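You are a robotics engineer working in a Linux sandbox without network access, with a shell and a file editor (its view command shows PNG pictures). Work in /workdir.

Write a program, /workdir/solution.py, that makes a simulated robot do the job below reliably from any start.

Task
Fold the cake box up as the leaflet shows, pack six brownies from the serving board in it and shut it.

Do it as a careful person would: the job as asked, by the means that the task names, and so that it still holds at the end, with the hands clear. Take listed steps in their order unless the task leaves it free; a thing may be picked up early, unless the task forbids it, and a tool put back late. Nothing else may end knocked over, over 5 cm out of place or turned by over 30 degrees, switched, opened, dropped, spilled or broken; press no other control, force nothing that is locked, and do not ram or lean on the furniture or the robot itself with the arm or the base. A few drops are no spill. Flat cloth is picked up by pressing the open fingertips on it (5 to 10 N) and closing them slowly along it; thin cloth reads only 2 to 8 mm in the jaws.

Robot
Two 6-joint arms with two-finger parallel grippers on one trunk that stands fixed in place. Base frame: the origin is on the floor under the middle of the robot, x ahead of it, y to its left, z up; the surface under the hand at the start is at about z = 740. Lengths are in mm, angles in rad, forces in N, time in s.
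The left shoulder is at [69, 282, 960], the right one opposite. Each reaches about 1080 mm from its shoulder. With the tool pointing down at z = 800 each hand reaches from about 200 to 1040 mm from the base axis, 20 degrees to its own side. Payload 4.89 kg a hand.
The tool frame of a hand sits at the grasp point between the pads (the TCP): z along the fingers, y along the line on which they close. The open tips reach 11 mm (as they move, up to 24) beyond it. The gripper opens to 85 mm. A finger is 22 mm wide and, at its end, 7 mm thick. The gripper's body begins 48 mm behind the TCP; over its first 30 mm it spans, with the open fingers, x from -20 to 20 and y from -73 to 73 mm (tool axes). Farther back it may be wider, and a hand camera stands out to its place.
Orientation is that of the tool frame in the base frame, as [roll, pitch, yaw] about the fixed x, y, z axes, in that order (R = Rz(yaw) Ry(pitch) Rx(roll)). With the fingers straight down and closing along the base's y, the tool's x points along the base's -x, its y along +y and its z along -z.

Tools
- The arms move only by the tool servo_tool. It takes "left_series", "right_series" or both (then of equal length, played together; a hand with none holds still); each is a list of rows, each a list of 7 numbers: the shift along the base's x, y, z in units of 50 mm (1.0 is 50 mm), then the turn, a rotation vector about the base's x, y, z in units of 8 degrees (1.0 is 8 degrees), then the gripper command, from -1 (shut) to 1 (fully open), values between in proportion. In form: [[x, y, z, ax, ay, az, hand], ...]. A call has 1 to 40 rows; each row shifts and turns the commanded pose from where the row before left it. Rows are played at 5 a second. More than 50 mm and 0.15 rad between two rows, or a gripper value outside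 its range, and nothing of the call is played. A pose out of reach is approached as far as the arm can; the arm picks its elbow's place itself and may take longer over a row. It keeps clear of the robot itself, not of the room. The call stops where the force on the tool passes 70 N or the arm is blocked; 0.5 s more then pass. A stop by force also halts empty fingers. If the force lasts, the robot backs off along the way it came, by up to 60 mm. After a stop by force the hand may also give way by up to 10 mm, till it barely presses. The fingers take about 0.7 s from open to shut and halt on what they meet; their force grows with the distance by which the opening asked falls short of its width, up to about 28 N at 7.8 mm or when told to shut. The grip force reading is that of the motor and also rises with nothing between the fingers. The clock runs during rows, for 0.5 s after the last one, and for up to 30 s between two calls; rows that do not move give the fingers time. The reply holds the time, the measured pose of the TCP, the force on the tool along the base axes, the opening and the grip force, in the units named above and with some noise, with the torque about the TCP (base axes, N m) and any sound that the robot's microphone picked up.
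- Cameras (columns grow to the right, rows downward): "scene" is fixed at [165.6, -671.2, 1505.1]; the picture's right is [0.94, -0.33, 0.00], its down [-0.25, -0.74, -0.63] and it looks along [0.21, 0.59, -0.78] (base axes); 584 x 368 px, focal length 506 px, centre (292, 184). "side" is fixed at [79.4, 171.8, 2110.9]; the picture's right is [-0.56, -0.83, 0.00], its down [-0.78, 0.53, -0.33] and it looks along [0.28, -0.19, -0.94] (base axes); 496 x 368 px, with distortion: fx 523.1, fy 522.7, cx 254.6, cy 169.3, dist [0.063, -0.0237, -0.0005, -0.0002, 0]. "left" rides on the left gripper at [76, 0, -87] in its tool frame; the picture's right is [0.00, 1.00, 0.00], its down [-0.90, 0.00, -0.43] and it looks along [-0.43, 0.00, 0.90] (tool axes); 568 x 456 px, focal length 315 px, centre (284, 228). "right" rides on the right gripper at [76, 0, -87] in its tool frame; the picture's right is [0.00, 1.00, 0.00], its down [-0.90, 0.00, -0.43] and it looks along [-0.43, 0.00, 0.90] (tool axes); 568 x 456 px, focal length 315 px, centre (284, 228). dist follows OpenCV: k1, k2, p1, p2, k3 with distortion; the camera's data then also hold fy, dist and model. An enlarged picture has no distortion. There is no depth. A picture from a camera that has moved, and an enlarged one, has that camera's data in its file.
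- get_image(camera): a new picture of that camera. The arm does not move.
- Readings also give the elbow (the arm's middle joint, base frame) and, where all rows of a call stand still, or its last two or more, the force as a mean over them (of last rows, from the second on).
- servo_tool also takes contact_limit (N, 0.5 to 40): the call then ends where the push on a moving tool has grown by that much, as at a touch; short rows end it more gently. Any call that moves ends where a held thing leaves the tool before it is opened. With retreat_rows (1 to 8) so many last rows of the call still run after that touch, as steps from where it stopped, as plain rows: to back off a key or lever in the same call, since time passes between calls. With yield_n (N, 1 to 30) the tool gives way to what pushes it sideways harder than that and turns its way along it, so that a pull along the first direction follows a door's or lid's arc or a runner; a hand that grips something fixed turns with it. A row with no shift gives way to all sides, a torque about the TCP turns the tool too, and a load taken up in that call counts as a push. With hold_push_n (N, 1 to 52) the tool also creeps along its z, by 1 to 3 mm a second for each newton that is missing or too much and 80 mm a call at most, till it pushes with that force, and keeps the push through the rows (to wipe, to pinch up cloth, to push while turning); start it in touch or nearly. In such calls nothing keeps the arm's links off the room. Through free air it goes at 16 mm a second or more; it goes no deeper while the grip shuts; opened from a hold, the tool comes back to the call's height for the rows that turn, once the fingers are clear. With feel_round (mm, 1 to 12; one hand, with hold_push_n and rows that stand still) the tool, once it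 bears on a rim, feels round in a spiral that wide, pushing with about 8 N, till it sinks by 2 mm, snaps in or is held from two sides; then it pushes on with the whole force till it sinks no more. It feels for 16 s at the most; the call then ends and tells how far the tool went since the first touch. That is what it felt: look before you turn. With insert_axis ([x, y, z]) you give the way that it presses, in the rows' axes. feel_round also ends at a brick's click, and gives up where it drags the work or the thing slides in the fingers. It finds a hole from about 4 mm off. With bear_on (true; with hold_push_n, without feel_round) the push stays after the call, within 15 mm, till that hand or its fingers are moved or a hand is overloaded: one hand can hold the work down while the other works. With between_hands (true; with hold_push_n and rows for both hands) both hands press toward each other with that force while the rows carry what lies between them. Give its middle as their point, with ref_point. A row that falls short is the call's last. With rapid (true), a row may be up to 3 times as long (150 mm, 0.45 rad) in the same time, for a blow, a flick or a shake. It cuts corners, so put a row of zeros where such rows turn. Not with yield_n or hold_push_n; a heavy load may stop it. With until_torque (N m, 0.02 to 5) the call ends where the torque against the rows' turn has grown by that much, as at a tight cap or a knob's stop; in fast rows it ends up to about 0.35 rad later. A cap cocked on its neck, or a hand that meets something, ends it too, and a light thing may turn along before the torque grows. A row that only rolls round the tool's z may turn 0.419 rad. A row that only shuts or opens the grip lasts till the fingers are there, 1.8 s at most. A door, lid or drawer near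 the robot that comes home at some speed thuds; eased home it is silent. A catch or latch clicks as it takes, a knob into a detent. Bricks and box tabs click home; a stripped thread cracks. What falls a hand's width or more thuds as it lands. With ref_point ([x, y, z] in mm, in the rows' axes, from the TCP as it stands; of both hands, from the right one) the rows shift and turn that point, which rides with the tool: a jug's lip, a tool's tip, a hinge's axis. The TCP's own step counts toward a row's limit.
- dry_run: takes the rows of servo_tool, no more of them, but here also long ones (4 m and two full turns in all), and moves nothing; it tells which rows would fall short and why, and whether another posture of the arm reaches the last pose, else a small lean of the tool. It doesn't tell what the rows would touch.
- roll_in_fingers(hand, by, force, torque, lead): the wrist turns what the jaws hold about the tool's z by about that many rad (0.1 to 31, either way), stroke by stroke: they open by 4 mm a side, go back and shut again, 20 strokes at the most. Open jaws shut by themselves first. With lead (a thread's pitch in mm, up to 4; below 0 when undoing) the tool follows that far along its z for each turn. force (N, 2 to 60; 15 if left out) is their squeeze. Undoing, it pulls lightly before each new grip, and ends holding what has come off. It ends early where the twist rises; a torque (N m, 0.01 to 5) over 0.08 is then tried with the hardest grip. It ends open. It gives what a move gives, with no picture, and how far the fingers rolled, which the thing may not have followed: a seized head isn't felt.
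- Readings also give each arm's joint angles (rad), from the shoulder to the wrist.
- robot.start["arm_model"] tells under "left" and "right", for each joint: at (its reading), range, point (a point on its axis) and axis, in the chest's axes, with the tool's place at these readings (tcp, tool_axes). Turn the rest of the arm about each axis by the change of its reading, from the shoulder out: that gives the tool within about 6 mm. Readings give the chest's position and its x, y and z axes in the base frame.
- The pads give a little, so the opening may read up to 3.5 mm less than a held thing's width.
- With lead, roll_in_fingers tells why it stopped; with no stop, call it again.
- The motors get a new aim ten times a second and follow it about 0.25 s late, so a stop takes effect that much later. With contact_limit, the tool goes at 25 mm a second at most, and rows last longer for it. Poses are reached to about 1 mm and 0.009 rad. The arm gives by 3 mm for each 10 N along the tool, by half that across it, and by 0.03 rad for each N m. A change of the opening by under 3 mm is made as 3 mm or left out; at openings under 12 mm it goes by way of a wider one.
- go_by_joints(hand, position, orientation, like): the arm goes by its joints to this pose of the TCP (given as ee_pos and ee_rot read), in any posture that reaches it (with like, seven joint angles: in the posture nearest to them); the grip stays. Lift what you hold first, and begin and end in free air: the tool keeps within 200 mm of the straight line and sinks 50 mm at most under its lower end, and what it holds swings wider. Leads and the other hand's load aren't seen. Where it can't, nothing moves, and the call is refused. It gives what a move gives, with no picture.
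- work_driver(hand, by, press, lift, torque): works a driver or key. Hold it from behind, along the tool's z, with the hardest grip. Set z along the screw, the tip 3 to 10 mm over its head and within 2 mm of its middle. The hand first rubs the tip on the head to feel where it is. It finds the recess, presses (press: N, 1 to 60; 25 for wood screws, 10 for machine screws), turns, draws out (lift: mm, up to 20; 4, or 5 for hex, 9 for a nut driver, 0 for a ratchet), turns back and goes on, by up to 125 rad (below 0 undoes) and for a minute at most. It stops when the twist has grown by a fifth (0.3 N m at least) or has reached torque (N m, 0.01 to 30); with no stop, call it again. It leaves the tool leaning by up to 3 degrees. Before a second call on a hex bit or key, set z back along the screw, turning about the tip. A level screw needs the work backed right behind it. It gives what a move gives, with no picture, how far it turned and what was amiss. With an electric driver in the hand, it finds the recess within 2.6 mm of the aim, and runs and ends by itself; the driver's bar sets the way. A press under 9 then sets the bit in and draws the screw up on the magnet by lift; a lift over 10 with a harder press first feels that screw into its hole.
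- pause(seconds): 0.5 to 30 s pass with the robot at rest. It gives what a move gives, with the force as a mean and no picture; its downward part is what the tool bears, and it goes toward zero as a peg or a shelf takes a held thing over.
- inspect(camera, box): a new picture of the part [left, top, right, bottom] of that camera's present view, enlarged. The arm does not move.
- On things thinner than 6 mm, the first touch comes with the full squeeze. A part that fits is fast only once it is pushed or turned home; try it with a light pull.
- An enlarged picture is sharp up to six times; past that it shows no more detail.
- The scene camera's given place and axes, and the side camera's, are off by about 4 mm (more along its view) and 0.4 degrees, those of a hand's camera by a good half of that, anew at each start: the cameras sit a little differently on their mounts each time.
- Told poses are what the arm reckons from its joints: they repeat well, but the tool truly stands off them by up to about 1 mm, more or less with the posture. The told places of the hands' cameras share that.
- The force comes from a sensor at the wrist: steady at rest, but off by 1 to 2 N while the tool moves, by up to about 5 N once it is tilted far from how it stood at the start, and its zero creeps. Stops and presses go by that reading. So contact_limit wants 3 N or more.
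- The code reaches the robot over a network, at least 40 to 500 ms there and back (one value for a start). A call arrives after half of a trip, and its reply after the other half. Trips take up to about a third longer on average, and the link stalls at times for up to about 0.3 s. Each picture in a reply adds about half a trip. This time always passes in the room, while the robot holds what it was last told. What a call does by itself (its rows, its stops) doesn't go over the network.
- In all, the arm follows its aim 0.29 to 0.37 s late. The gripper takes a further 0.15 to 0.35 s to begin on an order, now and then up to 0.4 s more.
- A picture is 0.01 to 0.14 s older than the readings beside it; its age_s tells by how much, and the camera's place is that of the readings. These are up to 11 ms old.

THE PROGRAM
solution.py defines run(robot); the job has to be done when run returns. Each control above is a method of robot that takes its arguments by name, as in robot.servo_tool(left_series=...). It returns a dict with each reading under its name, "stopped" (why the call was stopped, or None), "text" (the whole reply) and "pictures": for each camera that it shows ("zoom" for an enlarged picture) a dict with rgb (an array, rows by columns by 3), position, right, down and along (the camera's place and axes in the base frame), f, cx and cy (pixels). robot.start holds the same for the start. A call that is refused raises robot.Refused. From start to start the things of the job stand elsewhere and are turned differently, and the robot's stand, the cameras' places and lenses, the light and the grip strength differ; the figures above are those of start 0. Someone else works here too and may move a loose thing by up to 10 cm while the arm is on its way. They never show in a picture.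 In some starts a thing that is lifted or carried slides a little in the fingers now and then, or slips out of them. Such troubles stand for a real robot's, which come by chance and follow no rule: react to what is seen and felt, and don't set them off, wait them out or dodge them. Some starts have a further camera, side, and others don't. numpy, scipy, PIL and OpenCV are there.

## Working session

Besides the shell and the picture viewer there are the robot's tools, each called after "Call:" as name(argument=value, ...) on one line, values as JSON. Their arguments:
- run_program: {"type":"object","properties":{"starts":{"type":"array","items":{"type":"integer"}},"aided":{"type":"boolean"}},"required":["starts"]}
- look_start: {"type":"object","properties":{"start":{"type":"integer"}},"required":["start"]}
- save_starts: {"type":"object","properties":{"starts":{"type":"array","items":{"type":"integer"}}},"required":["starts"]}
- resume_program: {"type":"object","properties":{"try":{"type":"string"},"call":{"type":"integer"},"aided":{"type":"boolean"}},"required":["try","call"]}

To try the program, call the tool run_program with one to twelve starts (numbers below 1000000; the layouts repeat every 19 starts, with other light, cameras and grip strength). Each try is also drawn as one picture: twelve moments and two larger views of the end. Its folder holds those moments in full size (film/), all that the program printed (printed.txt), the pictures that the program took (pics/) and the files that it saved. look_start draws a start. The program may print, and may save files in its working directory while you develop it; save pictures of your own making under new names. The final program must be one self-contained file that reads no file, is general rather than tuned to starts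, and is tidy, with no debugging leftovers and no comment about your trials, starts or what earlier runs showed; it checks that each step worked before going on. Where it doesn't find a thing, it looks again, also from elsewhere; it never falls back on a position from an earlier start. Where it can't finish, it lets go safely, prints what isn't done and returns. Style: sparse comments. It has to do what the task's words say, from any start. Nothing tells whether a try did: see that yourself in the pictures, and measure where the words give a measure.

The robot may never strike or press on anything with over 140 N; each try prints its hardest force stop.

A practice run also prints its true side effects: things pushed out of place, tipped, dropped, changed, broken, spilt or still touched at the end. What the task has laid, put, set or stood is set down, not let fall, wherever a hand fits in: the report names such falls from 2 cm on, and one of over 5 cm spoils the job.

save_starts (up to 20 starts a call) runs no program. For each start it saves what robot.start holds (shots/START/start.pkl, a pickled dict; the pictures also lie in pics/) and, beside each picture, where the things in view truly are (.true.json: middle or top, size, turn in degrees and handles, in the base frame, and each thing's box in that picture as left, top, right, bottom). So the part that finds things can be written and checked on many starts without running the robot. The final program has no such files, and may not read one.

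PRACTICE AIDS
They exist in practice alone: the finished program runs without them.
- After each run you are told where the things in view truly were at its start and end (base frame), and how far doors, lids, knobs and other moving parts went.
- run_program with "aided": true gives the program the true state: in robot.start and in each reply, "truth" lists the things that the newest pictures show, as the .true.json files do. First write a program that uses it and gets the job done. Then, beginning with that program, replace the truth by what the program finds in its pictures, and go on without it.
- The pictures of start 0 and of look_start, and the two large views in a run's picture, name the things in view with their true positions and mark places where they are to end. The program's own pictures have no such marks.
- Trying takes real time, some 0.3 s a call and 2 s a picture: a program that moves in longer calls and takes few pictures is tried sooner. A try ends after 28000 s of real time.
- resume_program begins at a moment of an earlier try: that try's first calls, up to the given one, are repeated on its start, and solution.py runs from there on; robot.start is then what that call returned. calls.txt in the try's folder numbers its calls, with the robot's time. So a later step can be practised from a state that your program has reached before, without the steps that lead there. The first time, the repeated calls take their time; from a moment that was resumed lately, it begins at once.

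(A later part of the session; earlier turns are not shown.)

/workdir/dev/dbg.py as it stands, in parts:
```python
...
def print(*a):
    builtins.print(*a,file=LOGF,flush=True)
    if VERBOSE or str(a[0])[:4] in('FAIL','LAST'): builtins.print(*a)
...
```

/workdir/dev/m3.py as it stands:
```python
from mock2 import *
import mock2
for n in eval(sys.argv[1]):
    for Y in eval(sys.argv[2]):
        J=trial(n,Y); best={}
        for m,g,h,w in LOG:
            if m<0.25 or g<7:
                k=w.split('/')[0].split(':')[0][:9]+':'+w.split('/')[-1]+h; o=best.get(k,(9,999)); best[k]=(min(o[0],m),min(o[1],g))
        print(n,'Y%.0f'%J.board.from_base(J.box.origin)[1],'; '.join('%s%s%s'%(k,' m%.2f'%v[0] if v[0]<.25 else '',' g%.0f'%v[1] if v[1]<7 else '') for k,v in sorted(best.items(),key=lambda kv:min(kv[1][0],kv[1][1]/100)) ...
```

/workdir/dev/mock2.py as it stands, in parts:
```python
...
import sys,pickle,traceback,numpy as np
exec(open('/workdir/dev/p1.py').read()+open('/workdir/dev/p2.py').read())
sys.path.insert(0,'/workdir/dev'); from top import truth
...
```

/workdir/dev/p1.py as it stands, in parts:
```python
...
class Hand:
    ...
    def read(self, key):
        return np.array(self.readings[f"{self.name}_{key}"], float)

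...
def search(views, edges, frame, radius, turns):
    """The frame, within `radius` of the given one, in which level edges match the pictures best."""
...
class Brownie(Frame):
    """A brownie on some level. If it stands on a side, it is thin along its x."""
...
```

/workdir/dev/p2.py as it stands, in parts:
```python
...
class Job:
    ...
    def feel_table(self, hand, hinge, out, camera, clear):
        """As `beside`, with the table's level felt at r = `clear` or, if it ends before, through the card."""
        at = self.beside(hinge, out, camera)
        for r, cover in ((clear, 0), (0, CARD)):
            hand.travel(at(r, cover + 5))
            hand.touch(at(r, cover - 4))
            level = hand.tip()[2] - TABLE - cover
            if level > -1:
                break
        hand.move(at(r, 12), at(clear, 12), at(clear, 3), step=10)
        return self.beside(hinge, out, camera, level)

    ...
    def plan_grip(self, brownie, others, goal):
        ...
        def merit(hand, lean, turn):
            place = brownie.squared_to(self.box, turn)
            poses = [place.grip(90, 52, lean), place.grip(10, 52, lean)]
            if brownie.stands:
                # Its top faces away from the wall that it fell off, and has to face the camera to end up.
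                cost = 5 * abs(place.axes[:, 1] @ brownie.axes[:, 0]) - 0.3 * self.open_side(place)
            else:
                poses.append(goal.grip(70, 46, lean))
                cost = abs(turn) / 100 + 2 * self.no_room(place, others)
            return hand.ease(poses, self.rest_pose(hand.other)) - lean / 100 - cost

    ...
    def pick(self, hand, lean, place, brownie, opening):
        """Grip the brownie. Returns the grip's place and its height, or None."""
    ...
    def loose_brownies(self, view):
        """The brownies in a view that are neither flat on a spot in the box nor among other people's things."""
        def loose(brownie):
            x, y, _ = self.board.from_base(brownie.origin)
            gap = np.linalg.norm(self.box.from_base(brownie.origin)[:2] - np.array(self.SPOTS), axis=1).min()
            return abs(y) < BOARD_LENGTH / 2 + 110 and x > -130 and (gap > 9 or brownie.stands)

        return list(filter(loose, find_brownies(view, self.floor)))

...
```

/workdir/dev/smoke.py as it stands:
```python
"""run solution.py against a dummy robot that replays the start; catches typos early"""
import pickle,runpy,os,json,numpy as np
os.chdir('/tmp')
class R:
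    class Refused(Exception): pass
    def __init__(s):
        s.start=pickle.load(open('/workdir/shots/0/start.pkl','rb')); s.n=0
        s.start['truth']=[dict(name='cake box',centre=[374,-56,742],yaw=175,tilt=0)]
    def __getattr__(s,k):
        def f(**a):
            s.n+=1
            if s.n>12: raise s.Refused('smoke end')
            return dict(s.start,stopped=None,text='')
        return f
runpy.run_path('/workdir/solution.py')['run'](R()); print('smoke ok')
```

```bash
cd /workdir; d=$(ls -d runs/*/ | tail -1); echo $d; grep -v "^  loc\|rimcheck\|stands" $d/log.txt | sed 's/ [a-zA-Z]*=.*//' | cut -c1-130 | head -70
```

```text
runs/118_start68/
   br []
  plan left 0 1 [-192.2 -167.9    0. ]
  STOP 228 stopped in row 8 (left hand): the held thing left the tool; the commanded pose is now the measured one
  DROPPED -67 (46, -29)
   br [(-51, -29, 22, 90)]
  plan left 0 -0 [-51.2 -29.5   0. ]
    245 l [-191.9 -168.4   68.9] w37.2 g0.5 [-2. -1.  1.]
    246 l [-192.1 -168.7   23.9] w37.2 g0.7 [-2. -2.  1.]
    247 l [-192.1 -169.3   24.5] w46.0 g0.1 [-2. -1.  1.]
    248 l [-192.1 -169.   115.1] w46.0 g0.0 [-2. -1.  1.]
   br []
  plan left 0 -1 [-190.3 -172.2    0. ]
   br [(45, -28, 14, 0)]
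  plan left 0 -6 [-194.6  -96.2    0. ]
  DROPPED -79 (0, -29)
   br [(45, -28, 14, 0), (-68, -29, 22, 90)]
  plan left 0 -1 [-68.3 -29.3   0. ]
    290 l [-195.   -96.4   67.8] w36.4 g1.2 [-1. -1.  0.]
    291 l [-195.4  -96.3   31.8] w36.4 g0.7 [-1. -1.  1.]
    292 l [-195.4  -97.    32.5] w46.0 g0.1 [-2. -1.  2.]
    293 l [-195.   -97.3  122.2] w46.0 g0.0 [-2. -1.  0.]
   br [(46, -28, 14, 0)]
  plan left 0 -0 [-193.8 -106.1    0. ]
   br [(45, -28, 14, 0), (-1, -29, 14, 0)]
  plan left 0 -1 [-196.5  -23.7    0. ]
   br [(45, -28, 14, 0), (-1, -29, 14, 0), (-47, -28, 14, 0)]
  plan left 0 5 [-188.8   48.5    0. ]
  DROPPED -84 (46, 31)
   br [(46, -28, 14, 0), (-1, -29, 14, 0), (-47, -28, 14, 0), (-98, 31, 19, 90)]
  plan left 0 -2 [-190.   120.8    0. ]
   br [(45, -28, 14, 0), (-1, -29, 14, 0), (-47, -29, 14, 0), (-98, 31, 19, 90), (46, 31, 14, 0)]
  plan left 0 1 [-191.4  192.3    0. ]
   br [(45, -28, 14, 0), (-1, -29, 14, 0), (-47, -29, 14, 0), (-98, 31, 19, 90), (46, 31, 14, 0), (0, 31, 14, 0)]
  plan right 0 178 [-97.1  31.9   0. ]
    383 r [-191.2  191.9   68.5] w36.0 g1.1 [-3.  1. -2.]
    384 r [-191.1  192.    29.1] w36.0 g1.0 [-3.  1. -2.]
    385 r [-191.1  191.2   29.8] w46.0 g0.0 [-3.  1. -2.]
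    386 r [-190.8  191.1  119.8] w46.0 g0.1 [-2.  1. -2.]
   br [(47, -27, 14, 0), (1, -28, 14, 0), (-45, -27, 14, 0), (48, 32, 14, 0), (1, 32, 14, 0)]
  plan left 0 1 [-188.5  185.2    0. ]
  DROPPED -73 (-46, 31)
   br [(45, -28, 14, 0), (-1, -29, 14, 0), (-47, -29, 14, 0), (-64, 30, 22, 90), (46, 31, 14, 0), (0, 31, 14, 0)]
  plan left 0 1 [-63.6  31.    0. ]
    413 l [-190.   184.3   68.1] w36.4 g1.0 [-3. -0.  1.]
    414 l [-190.1  184.3   28.1] w36.4 g1.4 [-2. -1.  1.]
    415 l [-190.1  183.6   28.8] w46.4 g0.1 [-2. -1.  1.]
    416 l [-189.9  183.4  118.5] w46.4 g0.0 [-2. -1.  1.]
   br [(45, -28, 14, 0), (-1, -29, 14, 0), (-47, -29, 14, 0), (46, 31, 14, 0), (0, 31, 14, 0)]
  plan left 0 -0 [-189.4  177.1    0. ]
   br [(45, -28, 14, 0), (-1, -29, 14, 0), (-47, -29, 14, 0), (-46, 32, 14, 0), (46, 31, 14, 0), (0, 31, 14, 0)]
LAST 6 packing the brownies call 436 t1015
```

```bash
cd /workdir
python - <<'E'
import glob,re
for f in sorted(glob.glob('runs/*/log.txt')):
    n=int(f[5:8])
    if n<84: continue
    step=-1; out=[]
    for l in open(f):
        m=re.match(r'DONE (\d)',l)
        if m: step=int(m[1])
        m=re.search(r'boxmove (\d+) \[(.*?)\] \[(.*?)\]',l)
        if m:
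            a,b=[[float(x) for x in g.split()] for g in m.groups()[1:]]
            out.append('s%d@%s:%.0f'%(step+1,m[1],((a[0]-b[0])**2+(a[1]-b[1])**2)**.5))
    out=[o for o in out if not o.startswith(('s1','s4','s5'))  or float(o.split(':')[1])>40]
    if out: print(f[5:16],' '.join(out))
E
```

```text
084_start29 s1@48:125 s4@163:86 s4@165:71
084_start30 s1@61:106 s4@167:87 s4@169:71
084_start31 s1@50:173 s4@165:87 s4@167:72
084_start32 s1@48:41 s4@163:87 s4@165:71
084_start35 s1@48:115 s4@163:85 s4@165:70
084_start37 s1@48:79 s4@164:87 s4@166:71
087_start38 s1@57:114
087_start39 s2@107:20 s4@161:88 s4@163:71
087_start40 s1@50:102 s4@156:87 s4@158:72
087_start41 s4@154:87 s4@156:72
087_start43 s1@48:88 s4@163:87 s4@165:71
087_start44 s1@48:69 s4@179:87 s4@181:71
087_start45 s1@48:81 s2@107:21
087_start46 s1@48:79 s4@154:88 s4@156:72
087_start47 s1@48:180
091_start42 s1@62:57 s4@190:86 s4@192:71
091_start45 s1@53:81 s4@165:86 s4@167:72
091_start47 s1@53:178 s4@165:88 s4@167:71
091_start48 s1@53:127 s4@165:86 s4@167:70
091_start49 s1@57:105 s4@169:87 s4@171:71 s6@228:93
091_start50 s1@55:155 s4@186:86 s4@188:71
091_start51 s1@53:44 s4@165:86 s4@167:71
091_start52 s1@53:132 s4@166:86 s4@168:69
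091_start53 s4@166:87 s4@168:71
091_start54 s1@53:115 s4@165:87 s4@167:71
092_start49 s0@229:97
094_start38 s1@53:115 s4@165:86 s4@167:71
094_start40 s1@55:102 s4@167:87 s4@169:71
094_start49 s1@66:105 s4@178:88 s4@180:71 s6@293:96
094_start50 s1@55:156 s4@168:87 s4@170:72
097_start10 s1@53:128 s4@167:86 s4@169:69
097_start13 s1@53:43 s4@165:87 s4@167:72
097_start16 s1@53:116 s4@174:87 s4@176:70
097_start17 s1@53:58 s4@165:87 s4@167:72
097_start19 s1@62:114 s4@174:86 s4@176:71
097_start22 s4@165:86 s4@167:71
099_start62 s1@53:83 s4@166:88 s4@168:71
104_start62 s0@345:27 s0@349:12
110_start68 s1@57:107 s4@169:87 s4@171:71
```

```bash
cd /workdir; python - <<'E'
s=open('dev/p2.py').read()
s=s.replace("# Its top faces away from the wall that it fell off, and has to face the camera to end up.","# Its top faces away from the wall it fell off, and ends up if it faces the camera.")
s=s.replace('"""The brownies in a view that are neither flat on a spot in the box nor among other people\'s things."""','"""The brownies in a view that are neither packed nor among other people\'s things."""')
s=s.replace('''"""As `beside`, with the table's level felt at r = `clear` or, if it ends before, through the card."""''','''"""As `beside`, with the table's level felt at r = `clear` or, where it ends, through the card."""''')
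open('dev/p2.py','w').write(s)
E
cat dev/p1.py dev/p2.py > solution.py; awk 'length>110{print FILENAME": "FNR": "length}' dev/p1.py dev/p2.py; python dev/smoke.py; python -m pyflakes solution.py; timeout 500 python dev/m3.py "range(38,57)" "[0]" 2>&1 | tail -22 | cut -c1-150
```

```text
Stopped, as smoke end. Not done: finding the things, folding the sides, folding the ears, rolling the front wall, folding the back wall, folding the lid's wings and flap, packing the brownies, shutting the box.
smoke ok
Traceback (most recent call last):
  File "/workdir/dev/m3.py", line 5, in <module>
    J=trial(n,Y); best={}
  File "/workdir/dev/mock2.py", line 84, in trial
    if k<=last: step()
                ~~~~^^
  File "/workdir/dev/mock2.py", line 80, in pack
    find_brownies=lambda *a:[b]; hand,lean,place=s.plan_grip(b,s.br,s.box.shifted(*spot)); assert abs(wrap(place.heading-s.box.heading))<46; s.step_as
                                                 ~~~~~~~~~~~^^^^^^^^^^^^^^^^^^^^^^^^^^^^^
  File "<string>", line 1041, in plan_grip
  File "<string>", line 1042, in <lambda>
  File "<string>", line 1033, in merit
AttributeError: 'Frame' object has no attribute 'stands'
python3.13: No module named pyflakes
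```

```bash
cd /workdir; sed -n 60,90p dev/mock2.py | cut -c1-420
```

```text
        for hand,y in ((s.rear,110),(s.front,30)):
            s.step_aside(hand.other)
            for t in (0,45,-45): s.look(hand,y,turn=t)
    def locate(s,hand,edges,y=None): return s.look(hand,(-70 if hand is s.front else 130) if y is None else y)
    def lies_flat(s,v,e): return len(e)<45 and e[0,2]>40
    def ear_is_in(s,*a): return True
    def rim_in_place(s,*a): return True
    def filled(s,*a): return False
    def is_shut(s):
        s.look(s.front,0); s.step_aside(s.front); s.rear.travel(s.box.pose([-40, 150, 110], 0, 35), s.headroom); s.step_aside(s.rear); return True
    def fold_panel(s,*a,**k):
        f=[np.zeros(3),s.box.axes@a[2]*5]; Hand.force=lambda h:f.pop(0); r=Job.fold_panel(s,*a,**k); return r
    def fold_back_wall(s):
        f=[np.zeros(3),UP*5]; Hand.force=lambda h:f.pop(0); Job.fold_back_wall(s)
    def shut(s):
        f=[np.zeros(3),-s.box.axes[:,1]*5]; Hand.force=lambda h:f.pop(0); Job.shut(s)
    def pack(s):
        global find_brownies
        hand=s.front; s.locate(hand,RIM,0); s.loose_brownies=lambda v:[1]; s.seek_brownies()
        for b,spot in zip(sorted(s.br,key=lambda b:s.box.from_base(b.origin)[1]),s.SPOTS):
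            find_brownies=lambda *a:[b]; hand,lean,place=s.plan_grip(b,s.br,s.box.shifted(*spot)); assert abs(wrap(place.heading-s.box.heading))<46; s.step_aside(hand.other); s.carry(hand,lean,*s.pick(hand,lean,place,36.5),spot); s.locate(hand,RIM,0)
def trial(n,Y,first=0,last=9,jit=None):
    LOG.clear(); R=Mock(n); J=MJ(R); J.Y=Y; J.jit=jit
    for k,(name,step) in enumerate(J.steps()):
        if k<=last: step()
    return J
if __name__=='__main__':
    for n in eval(sys.argv[1]):
        for Y in eval(sys.argv[2]):
            J=trial(n,Y); a=min(LOG,key=lambda l:l[0]); b=min(LOG,key=lambda l:l[1])
            print(n,Y,'side %d hd %.0f'%(J.box.side,J.box.heading),'m %.2f %s %s'%(a[0],*a[2:]),'| g %.0f %s %s'%b[1:],J.robot.rows,J.robot.calls,flush=True)
```

```bash
cd /workdir; python - <<'E'
s=open('dev/mock2.py').read()
s=s.replace("find_brownies=lambda *a:[b]; hand","b=Brownie(*b.origin[:2],b.heading,8); find_brownies=lambda *a:[b]; hand").replace("s.pick(hand,lean,place,36.5)","s.pick(hand,lean,place,b,36.5)")
open('dev/mock2.py','w').write(s)
E
timeout 550 python dev/m3.py "range(38,57)" "[0]" 2>&1 | tail -22 | cut -c1-150
```

```text
38 Y-50 fold_lid:feel_table:210r m0.17; shut:swing_lid:645r m0.12; shut:swing_lid:644r m0.13; roll_fron:roll_front:404l m0.16
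39 Y-0 
40 Y-30 shut:swing_lid:644r m0.22
41 Y-110 shut:swing_lid:644r m0.23
42 Y-10 
43 Y-50 
44 Y-10 fold_lid:fold_panel:223r m0.25; fold_lid:feel_table:211r m0.25
45 Y0 
46 Y-70 roll_fron:crease_front:378l m0.22; shut:look:92l m0.24
47 Y-170 shut:swing_lid:644r m0.23
48 Y-0 
49 Y-10 
50 Y-150 
51 Y-10 shut:look:92l m0.06; shut:lid_is_down:680l m0.17; shut:lid_is_down:678l m0.17; shut:swing_lid:651l m0.19
52 Y-170 shut:swing_lid:644r m0.23
53 Y-90 
54 Y-28 fold_back:fold_back_wall:441r m0.23; shut:swing_lid:644l m0.17
55 Y-110 
56 Y-10 
```

```bash
cd /workdir; cat dev/p1.py dev/p2.py > solution.py; cp solution.py dev/sol_119.py
```

```text
(no output)
```

Call:
run_program(starts=[72,73,74,75,76,77])

```text
start 72: the program ran to its end; ended at 989 s after 377 calls; force stops 0; side effects: none; picture: runs/119_start72/film.png
truly, at the start (base frame, mm): cake box middle [693.0, 57.0, 742.0], turned 135.0 degrees; brownie middle [793.0, -106.0, 759.0], turned -131.0 degrees; cake box inside top [692.0, 56.0, 743.0], turned 135.0 degrees; brownie middle [695.0, -212.0, 759.0], turned -134.0 degrees; brownie middle [650.0, -267.0, 759.0], turned -130.0 degrees; brownie middle [741.0, -156.0, 759.0], turned -127.0 degrees; brownie middle [884.0, 6.0, 759.0], turned -129.0 degrees; brownie middle [839.0, -50.0, 759.0], turned -136.0 degrees; cake box right side middle [622.0, 129.0, 742.0], turned to -0.0 degrees (shut 90.0, open 0.0); cake box right front ear middle [699.0, 204.0, 742.0], turned to -0.0 degrees (shut 90.0, open 0.0); cake box front wall middle [769.0, 131.0, 742.0], turned to -0.0 degrees (shut 90.0, open 0.0); cake box wall top middle [785.0, 147.0, 742.0], turned to 0.0 degrees (shut 90.0, open 0.0); cake box right back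 ear middle [547.0, 55.0, 742.0], turned to 0.0 degrees (shut 90.0, open 0.0); cake box inner wall middle [801.0, 163.0, 742.0], turned to 0.0 degrees (shut 90.0, open 0.0); cake box left lid wing middle [608.0, -156.0, 741.0], turned to 0.0 degrees (shut 90.0, open 0.0); cake box back wall middle [617.0, -18.0, 742.0], turned to -0.1 degrees (shut 90.0, open 0.0)
truly, at the end (base frame, mm): cake box middle [679.0, 68.0, 741.0], turned 141.0 degrees; brownie middle [661.0, 120.0, 754.0], turned -129.0 degrees; cake box inside top [678.0, 67.0, 743.0], turned 141.0 degrees; brownie middle [696.0, 94.0, 754.0], turned -129.0 degrees; brownie middle [734.0, 62.0, 754.0], turned -129.0 degrees; brownie middle [623.0, 73.0, 754.0], turned -128.0 degrees; brownie middle [660.0, 44.0, 754.0], turned -129.0 degrees; brownie middle [696.0, 16.0, 754.0], turned -129.0 degrees
truly, parts that move: cake box right side turns from 90 (shut) to 0 (open) degrees: -0 at the start, -0 to 146.9 on the way, 89.1 at the end; cake box right front ear turns from 90 (shut) to 0 (open) degrees: -0 at the start, -28.8 to 157.8 on the way, 89.5 at the end; cake box front wall turns from 90 (shut) to 0 (open) degrees: -0 at the start, -0.1 to 91.7 on the way, 89.3 at the end; cake box wall top turns from 90 (shut) to 0 (open) degrees: 0 at the start, -0.8 to 104.5 on the way, 82.6 at the end; cake box right back ear turns from 90 (shut) to 0 (open) degrees: 0 at the start, -28.8 to 156.1 on the way, 89.5 at the end; cake box inner wall turns from 90 (shut) to 0 (open) degrees: 0 at the start, -1.8 to 101.9 on the way, 96.2 at the end; cake box left lid wing turns from 90 (shut) to 0 (open) degrees: 0 at the start, 0 to 172 on the way, 92.2 at the end; cake box back wall turns from 90 (shut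) to 0 (open) degrees: -0.1 at the start, -0.1 to 90.6 on the way, 86.8 at the end
The box is folded, packed with six brownies and shut.

start 73: the program ran to its end; ended at 953 s after 371 calls; force stops 0; side effects: none; picture: runs/119_start73/film.png
truly, at the start (base frame, mm): cake box middle [670.0, 213.0, 742.0], turned -47.0 degrees; brownie middle [837.0, 91.0, 759.0], turned -138.0 degrees; cake box inside top [671.0, 214.0, 743.0], turned -47.0 degrees; brownie middle [639.0, -117.0, 759.0], turned -132.0 degrees; brownie middle [885.0, 145.0, 759.0], turned -131.0 degrees; brownie middle [687.0, -64.0, 759.0], turned -136.0 degrees; brownie middle [735.0, -10.0, 759.0], turned -129.0 degrees; brownie middle [789.0, 38.0, 759.0], turned -133.0 degrees; cake box left side middle [601.0, 287.0, 742.0], turned to -0.0 degrees (shut 90.0, open 0.0); cake box left front ear middle [523.0, 213.0, 742.0], turned to -0.0 degrees (shut 90.0, open 0.0); cake box front wall middle [593.0, 140.0, 742.0], turned to -0.0 degrees (shut 90.0, open 0.0); cake box left back ear middle [678.0, 359.0, 742.0], turned to 0.0 degrees (shut 90.0, open 0.0); cake box wall top middle [576.0, 125.0, 742.0], turned to 0.0 degrees (shut 90.0, open 0.0); cake box inner wall middle [560.0, 109.0, 742.0], turned to 0.0 degrees (shut 90.0, open 0.0); cake box back wall middle [747.0, 286.0, 742.0], turned to -0.1 degrees (shut 90.0, open 0.0); cake box right side middle [740.0, 140.0, 742.0], turned to -0.0 degrees (shut 90.0, open 0.0)
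truly, at the end (base frame, mm): cake box middle [602.0, 126.0, 741.0], turned -46.0 degrees; brownie middle [549.0, 139.0, 754.0], turned -136.0 degrees; cake box inside top [603.0, 127.0, 743.0], turned -46.0 degrees; brownie middle [581.0, 106.0, 754.0], turned -136.0 degrees; brownie middle [613.0, 73.0, 754.0], turned -136.0 degrees; brownie middle [592.0, 182.0, 754.0], turned -136.0 degrees; brownie middle [625.0, 148.0, 754.0], turned -136.0 degrees; brownie middle [657.0, 115.0, 754.0], turned -136.0 degrees; cake box left back ear middle [620.0, 227.0, 761.0], turned to 89.2 degrees (shut 90.0, open 0.0); cake box left lid wing middle [552.0, 184.0, 765.0], turned to 92.6 degrees (shut 90.0, open 0.0); cake box left side middle [545.0, 185.0, 761.0], turned to 89.2 degrees (shut 90.0, open 0.0)
truly, parts that move: cake box left side turns from 90 (shut) to 0 (open) degrees: -0 at the start, -0 to 149.1 on the way, 89.2 at the end; cake box left front ear turns from 90 (shut) to 0 (open) degrees: -0 at the start, -38.3 to 157.1 on the way, 89.5 at the end; cake box front wall turns from 90 (shut) to 0 (open) degrees: -0 at the start, -0.1 to 91.1 on the way, 89.2 at the end; cake box left back ear turns from 90 (shut) to 0 (open) degrees: 0 at the start, -38.3 to 154.6 on the way, 89.2 at the end; cake box wall top turns from 90 (shut) to 0 (open) degrees: 0 at the start, 0 to 103.8 on the way, 91.3 at the end; cake box inner wall turns from 90 (shut) to 0 (open) degrees: 0 at the start, -2.5 to 109.3 on the way, 87.7 at the end; cake box back wall turns from 90 (shut) to 0 (open) degrees: -0.1 at the start, -0.3 to 90.6 on the way, 86.8 at the end; cake box right side turns from 90 (shut) to 0 (open) degrees: -0 at the start, -0 to 149 on the way, 89.2 at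 the end
The box is folded, packed with six brownies and shut.

start 74: the program ran to its end; ended at 943 s after 356 calls; force stops 0; side effects: none; picture: runs/119_start74/film.png
truly, at the start (base frame, mm): cake box middle [638.0, 193.0, 741.0], turned 146.0 degrees; brownie middle [771.0, 7.0, 759.0], turned -137.0 degrees; cake box inside top [637.0, 192.0, 743.0], turned 146.0 degrees; brownie middle [626.0, -152.0, 759.0], turned -135.0 degrees; brownie middle [818.0, 62.0, 759.0], turned -130.0 degrees; brownie middle [725.0, -48.0, 759.0], turned -132.0 degrees; brownie middle [672.0, -97.0, 759.0], turned -128.0 degrees; brownie middle [579.0, -207.0, 759.0], turned -131.0 degrees; leaflet middle [864.0, -167.0, 873.0], turned -131.0 degrees; cake box front wall middle [698.0, 281.0, 741.0], turned to -0.0 degrees (shut 90.0, open 0.0); cake box right side middle [554.0, 250.0, 741.0], turned to 0.0 degrees (shut 90.0, open 0.0); cake box wall top middle [711.0, 300.0, 741.0], turned to 0.0 degrees (shut 90.0, open 0.0); cake box right front ear middle [615.0, 339.0, 741.0], turned to 0.0 degrees (shut 90.0, open 0.0); cake box inner wall middle [723.0, 319.0, 741.0], turned to 0.0 degrees (shut 90.0, open 0.0); serving board middle [700.0, -74.0, 744.0], turned -133.0 degrees; cake box left side middle [722.0, 136.0, 741.0], turned to 0.0 degrees (shut 90.0, open 0.0)
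truly, at the end (base frame, mm): cake box middle [632.0, 145.0, 741.0], turned 140.0 degrees; brownie middle [616.0, 198.0, 754.0], turned -130.0 degrees; cake box inside top [631.0, 144.0, 743.0], turned 140.0 degrees; brownie middle [652.0, 166.0, 754.0], turned -130.0 degrees; brownie middle [686.0, 138.0, 754.0], turned -130.0 degrees; brownie middle [577.0, 150.0, 754.0], turned -130.0 degrees; brownie middle [613.0, 120.0, 754.0], turned -130.0 degrees; brownie middle [647.0, 91.0, 754.0], turned -130.0 degrees; cake box right front ear middle [642.0, 246.0, 761.0], turned to 89.5 degrees (shut 90.0, open 0.0); cake box right side middle [570.0, 198.0, 761.0], turned to 89.2 degrees (shut 90.0, open 0.0); cake box right lid wing middle [571.0, 191.0, 764.0], turned to 92.6 degrees (shut 90.0, open 0.0)
truly, parts that move: cake box front wall turns from 90 (shut) to 0 (open) degrees: -0 at the start, -0 to 91.1 on the way, 89.2 at the end; cake box right side turns from 90 (shut) to 0 (open) degrees: 0 at the start, 0 to 151.8 on the way, 89.2 at the end; cake box wall top turns from 90 (shut) to 0 (open) degrees: 0 at the start, 0 to 106.8 on the way, 91.8 at the end; cake box right front ear turns from 90 (shut) to 0 (open) degrees: 0 at the start, -48.7 to 157.5 on the way, 89.5 at the end; cake box inner wall turns from 90 (shut) to 0 (open) degrees: 0 at the start, -2 to 108.6 on the way, 87.2 at the end; cake box left side turns from 90 (shut) to 0 (open) degrees: 0 at the start, 0 to 146.2 on the way, 89.2 at the end; cake box left lid wing turns from 90 (shut) to 0 (open) degrees: 0 at the start, 0 to 172 on the way, 92.9 at the end; cake box lid flap turns from 90 (shut) to 0 (open) degrees: 0 at the start, 0 to 101.2 on the way, 85.2 at the end
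The box is folded, packed with six brownies and shut.

start 75: the program ran to its end; ended at 908 s after 354 calls; force stops 0; side effects: none; picture: runs/119_start75/film.png
truly, at the start (base frame, mm): cake box middle [719.0, 202.0, 742.0], turned 123.0 degrees; brownie middle [907.0, 145.0, 759.0], turned -133.0 degrees; cake box inside top [717.0, 201.0, 743.0], turned 123.0 degrees; brownie middle [650.0, -108.0, 759.0], turned -134.0 degrees; brownie middle [750.0, -4.0, 759.0], turned -131.0 degrees; brownie middle [857.0, 93.0, 759.0], turned -140.0 degrees; brownie middle [807.0, 41.0, 759.0], turned -135.0 degrees; brownie middle [700.0, -56.0, 759.0], turned -138.0 degrees; leaflet middle [904.0, -187.0, 873.0], turned -154.0 degrees; cake box right side middle [664.0, 287.0, 742.0], turned to -0.0 degrees (shut 90.0, open 0.0); cake box right front ear middle [754.0, 345.0, 742.0], turned to -0.0 degrees (shut 90.0, open 0.0); cake box right back ear middle [575.0, 229.0, 742.0], turned to 0.0 degrees (shut 90.0, open 0.0); cake box front wall middle [808.0, 260.0, 742.0], turned to -0.1 degrees (shut 90.0, open 0.0); cake box back wall middle [630.0, 144.0, 742.0], turned to -0.1 degrees (shut 90.0, open 0.0); cake box wall top middle [827.0, 272.0, 742.0], turned to -0.0 degrees (shut 90.0, open 0.0); cake box inner wall middle [846.0, 284.0, 742.0], turned to 0.0 degrees (shut 90.0, open 0.0)
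truly, at the end (base frame, mm): cake box middle [659.0, 170.0, 741.0], turned 136.0 degrees; brownie middle [647.0, 223.0, 754.0], turned -134.0 degrees; cake box inside top [658.0, 169.0, 743.0], turned 136.0 degrees; brownie middle [680.0, 190.0, 754.0], turned -134.0 degrees; brownie middle [713.0, 159.0, 754.0], turned -134.0 degrees; brownie middle [605.0, 179.0, 754.0], turned -134.0 degrees; brownie middle [639.0, 147.0, 754.0], turned -134.0 degrees; brownie middle [672.0, 115.0, 754.0], turned -134.0 degrees; cake box right side middle [601.0, 227.0, 761.0], turned to 89.1 degrees (shut 90.0, open 0.0); cake box right lid wing middle [601.0, 220.0, 765.0], turned to 92.3 degrees (shut 90.0, open 0.0); cake box right front ear middle [676.0, 270.0, 761.0], turned to 89.5 degrees (shut 90.0, open 0.0)
truly, parts that move: cake box right side turns from 90 (shut) to 0 (open) degrees: -0 at the start, -0 to 155 on the way, 89.1 at the end; cake box right front ear turns from 90 (shut) to 0 (open) degrees: -0 at the start, -59.8 to 159.7 on the way, 89.5 at the end; cake box right back ear turns from 90 (shut) to 0 (open) degrees: 0 at the start, -59.7 to 155.1 on the way, 89.2 at the end; cake box front wall turns from 90 (shut) to 0 (open) degrees: -0.1 at the start, -0.1 to 91.6 on the way, 89.2 at the end; cake box back wall turns from 90 (shut) to 0 (open) degrees: -0.1 at the start, -0.1 to 90.6 on the way, 86.8 at the end; cake box wall top turns from 90 (shut) to 0 (open) degrees: -0 at the start, -0 to 102.8 on the way, 91.2 at the end; cake box inner wall turns from 90 (shut) to 0 (open) degrees: 0 at the start, -1.3 to 110.8 on the way, 87.8 at the end; cake box right lid wing turns from 90 (shut) to 0 (open) degrees: 0 at the start, 0 to 172 on the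 way, 92.3 at the end
The box is folded, packed with six brownies and shut.

start 76: the program ran to its end; ended at 888 s after 353 calls; force stops 0; side effects: none; picture: runs/119_start76/film.png
truly, at the start (base frame, mm): cake box middle [374.0, -56.0, 742.0], turned 175.0 degrees; brownie middle [551.0, 113.0, 759.0], turned -96.0 degrees; cake box inside top [373.0, -57.0, 743.0], turned 175.0 degrees; brownie middle [552.0, 40.0, 759.0], turned -91.0 degrees; brownie middle [551.0, 185.0, 759.0], turned -89.0 degrees; brownie middle [545.0, -175.0, 759.0], turned -90.0 degrees; brownie middle [544.0, -31.0, 759.0], turned -87.0 degrees; brownie middle [544.0, -103.0, 759.0], turned -94.0 degrees; cake box left back ear middle [465.0, -170.0, 742.0], turned to 0.0 degrees (shut 90.0, open 0.0); cake box left lid wing middle [446.0, -273.0, 741.0], turned to 0.0 degrees (shut 90.0, open 0.0); fir tree middle [649.0, 438.0, 790.0], turned -90.0 degrees; snowman head middle [553.0, 413.0, 767.0], turned -90.0 degrees; fence panel middle [605.0, 438.0, 766.0], turned -90.0 degrees; cake box left side middle [474.0, -65.0, 742.0], turned to -0.0 degrees (shut 90.0, open 0.0); cake box back wall middle [364.0, -162.0, 742.0], turned to -0.1 degrees (shut 90.0, open 0.0); cake box lid middle [355.0, -262.0, 741.0], turned to 0.1 degrees (shut 90.0, open 0.0)
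truly, at the end (base frame, mm): cake box middle [357.0, 63.0, 741.0], turned 179.0 degrees; brownie middle [312.0, 93.0, 754.0], turned -91.0 degrees; cake box inside top [357.0, 61.0, 743.0], turned 179.0 degrees; brownie middle [357.0, 91.0, 754.0], turned -91.0 degrees; brownie middle [404.0, 90.0, 754.0], turned -91.0 degrees; brownie middle [311.0, 30.0, 754.0], turned -91.0 degrees; brownie middle [357.0, 30.0, 754.0], turned -91.0 degrees; brownie middle [402.0, 30.0, 754.0], turned -91.0 degrees; snowman head middle [553.0, 413.0, 767.0], turned -90.0 degrees; cake box wall top middle [358.0, 146.0, 781.0], turned to 82.7 degrees (shut 90.0, open 0.0); snowman body middle [553.0, 463.0, 766.0], turned -90.0 degrees; cake box left front ear middle [415.0, 146.0, 761.0], turned to 89.5 degrees (shut 90.0, open 0.0); wafer roll middle [495.0, 485.0, 762.0], turned 0.0 degrees; cake box front wall middle [358.0, 150.0, 761.0], turned to 89.3 degrees (shut 90.0, open 0.0); cake box inner wall middle [358.0, 143.0, 762.0], turned to 96.2 degrees (shut 90.0, open 0.0); fence panel middle [605.0, 438.0, 766.0], turned -90.0 degrees
truly, parts that move: cake box left back ear turns from 90 (shut) to 0 (open) degrees: 0 at the start, -32.7 to 153.5 on the way, 89.5 at the end; cake box left lid wing turns from 90 (shut) to 0 (open) degrees: 0 at the start, 0 to 172 on the way, 92.7 at the end; cake box left side turns from 90 (shut) to 0 (open) degrees: -0 at the start, -0 to 147.9 on the way, 89.2 at the end; cake box back wall turns from 90 (shut) to 0 (open) degrees: -0.1 at the start, -0.3 to 90.6 on the way, 86.9 at the end; cake box lid turns from 90 (shut) to 0 (open) degrees: 0.1 at the start, -0.6 to 94.3 on the way, 94.3 at the end; cake box lid flap turns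 from 90 (shut) to 0 (open) degrees: -0 at the start, -0 to 104.3 on the way, 85.1 at the end; cake box inner wall turns from 90 (shut) to 0 (open) degrees: 0 at the start, -1.5 to 110.5 on the way, 96.2 at the end; cake box wall top turns from 90 (shut) to 0 (open) degrees: 0 at the start, 0 to 99.3 on the way, 82.7 at the end
The box is folded, packed with six brownies and shut.

start 77: the program ran to its end; ended at 903 s after 371 calls; force stops 0; side effects: none; picture: runs/119_start77/film.png
truly, at the start (base frame, mm): cake box middle [567.0, 21.0, 742.0], turned -50.0 degrees; brownie middle [810.0, 8.0, 759.0], turned -135.0 degrees; cake box inside top [569.0, 22.0, 743.0], turned -50.0 degrees; brownie middle [623.0, -212.0, 759.0], turned -129.0 degrees; brownie middle [854.0, 64.0, 759.0], turned -128.0 degrees; brownie middle [713.0, -99.0, 759.0], turned -126.0 degrees; brownie middle [765.0, -49.0, 759.0], turned -130.0 degrees; brownie middle [668.0, -156.0, 759.0], turned -133.0 degrees; leaflet middle [820.0, -332.0, 873.0], turned -131.0 degrees; cake box left lid wing middle [670.0, 225.0, 741.0], turned to 0.0 degrees (shut 90.0, open 0.0); cake box left back ear middle [584.0, 166.0, 742.0], turned to 0.0 degrees (shut 90.0, open 0.0); cake box lid middle [727.0, 153.0, 741.0], turned to 0.1 degrees (shut 90.0, open 0.0); cake box right front ear middle [549.0, -125.0, 742.0], turned to -0.0 degrees (shut 90.0, open 0.0); cake box back wall middle [649.0, 89.0, 742.0], turned to -0.1 degrees (shut 90.0, open 0.0); cake box left side middle [503.0, 99.0, 742.0], turned to -0.0 degrees (shut 90.0, open 0.0); cake box lid flap middle [801.0, 215.0, 741.0], turned to 0.0 degrees (shut 90.0, open 0.0)
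truly, at the end (base frame, mm): cake box middle [591.0, 53.0, 741.0], turned -42.0 degrees; brownie middle [537.0, 62.0, 754.0], turned -132.0 degrees; cake box inside top [592.0, 54.0, 743.0], turned -42.0 degrees; brownie middle [571.0, 31.0, 754.0], turned -132.0 degrees; brownie middle [606.0, 0.0, 754.0], turned -132.0 degrees; brownie middle [579.0, 107.0, 754.0], turned -132.0 degrees; brownie middle [614.0, 75.0, 754.0], turned -132.0 degrees; brownie middle [644.0, 46.0, 754.0], turned -132.0 degrees; cake box left back ear middle [603.0, 155.0, 761.0], turned to 89.2 degrees (shut 90.0, open 0.0); leaflet middle [820.0, -332.0, 873.0], turned -131.0 degrees; cake box left lid wing middle [537.0, 107.0, 765.0], turned to 92.2 degrees (shut 90.0, open 0.0); cake box left side middle [530.0, 107.0, 761.0], turned to 89.1 degrees (shut 90.0, open 0.0)
truly, parts that move: cake box left lid wing turns from 90 (shut) to 0 (open) degrees: 0 at the start, 0 to 172 on the way, 92.2 at the end; cake box left back ear turns from 90 (shut) to 0 (open) degrees: 0 at the start, -27.2 to 162.5 on the way, 89.2 at the end; cake box lid turns from 90 (shut) to 0 (open) degrees: 0.1 at the start, -1 to 94 on the way, 94 at the end; cake box right front ear turns from 90 (shut) to 0 (open) degrees: -0 at the start, -56.1 to 157 on the way, 89.5 at the end; cake box back wall turns from 90 (shut) to 0 (open) degrees: -0.1 at the start, -0.1 to 90.6 on the way, 86.8 at the end; cake box left side turns from 90 (shut) to 0 (open) degrees: -0 at the start, -0 to 146.2 on the way, 89.1 at the end; cake box lid flap turns from 90 (shut) to 0 (open) degrees: 0 at the start, 0 to 100.9 on the way, 85.3 at the end; cake box right side turns from 90 (shut) to 0 (open) degrees: -0 at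 the start, -0 to 154.1 on the way, 89.1 at the end
The box is folded, packed with six brownies and shut.
```

```bash
cd /workdir; cat dev/p1.py dev/p2.py | cmp - solution.py && echo same; wc -l solution.py; ls runs | tail -12
```

```text
same
1263 solution.py
113_start66
114_start68
115_start68
116_start68
117_start68
118_start68
119_start72
119_start73
119_start74
119_start75
119_start76
119_start77
```

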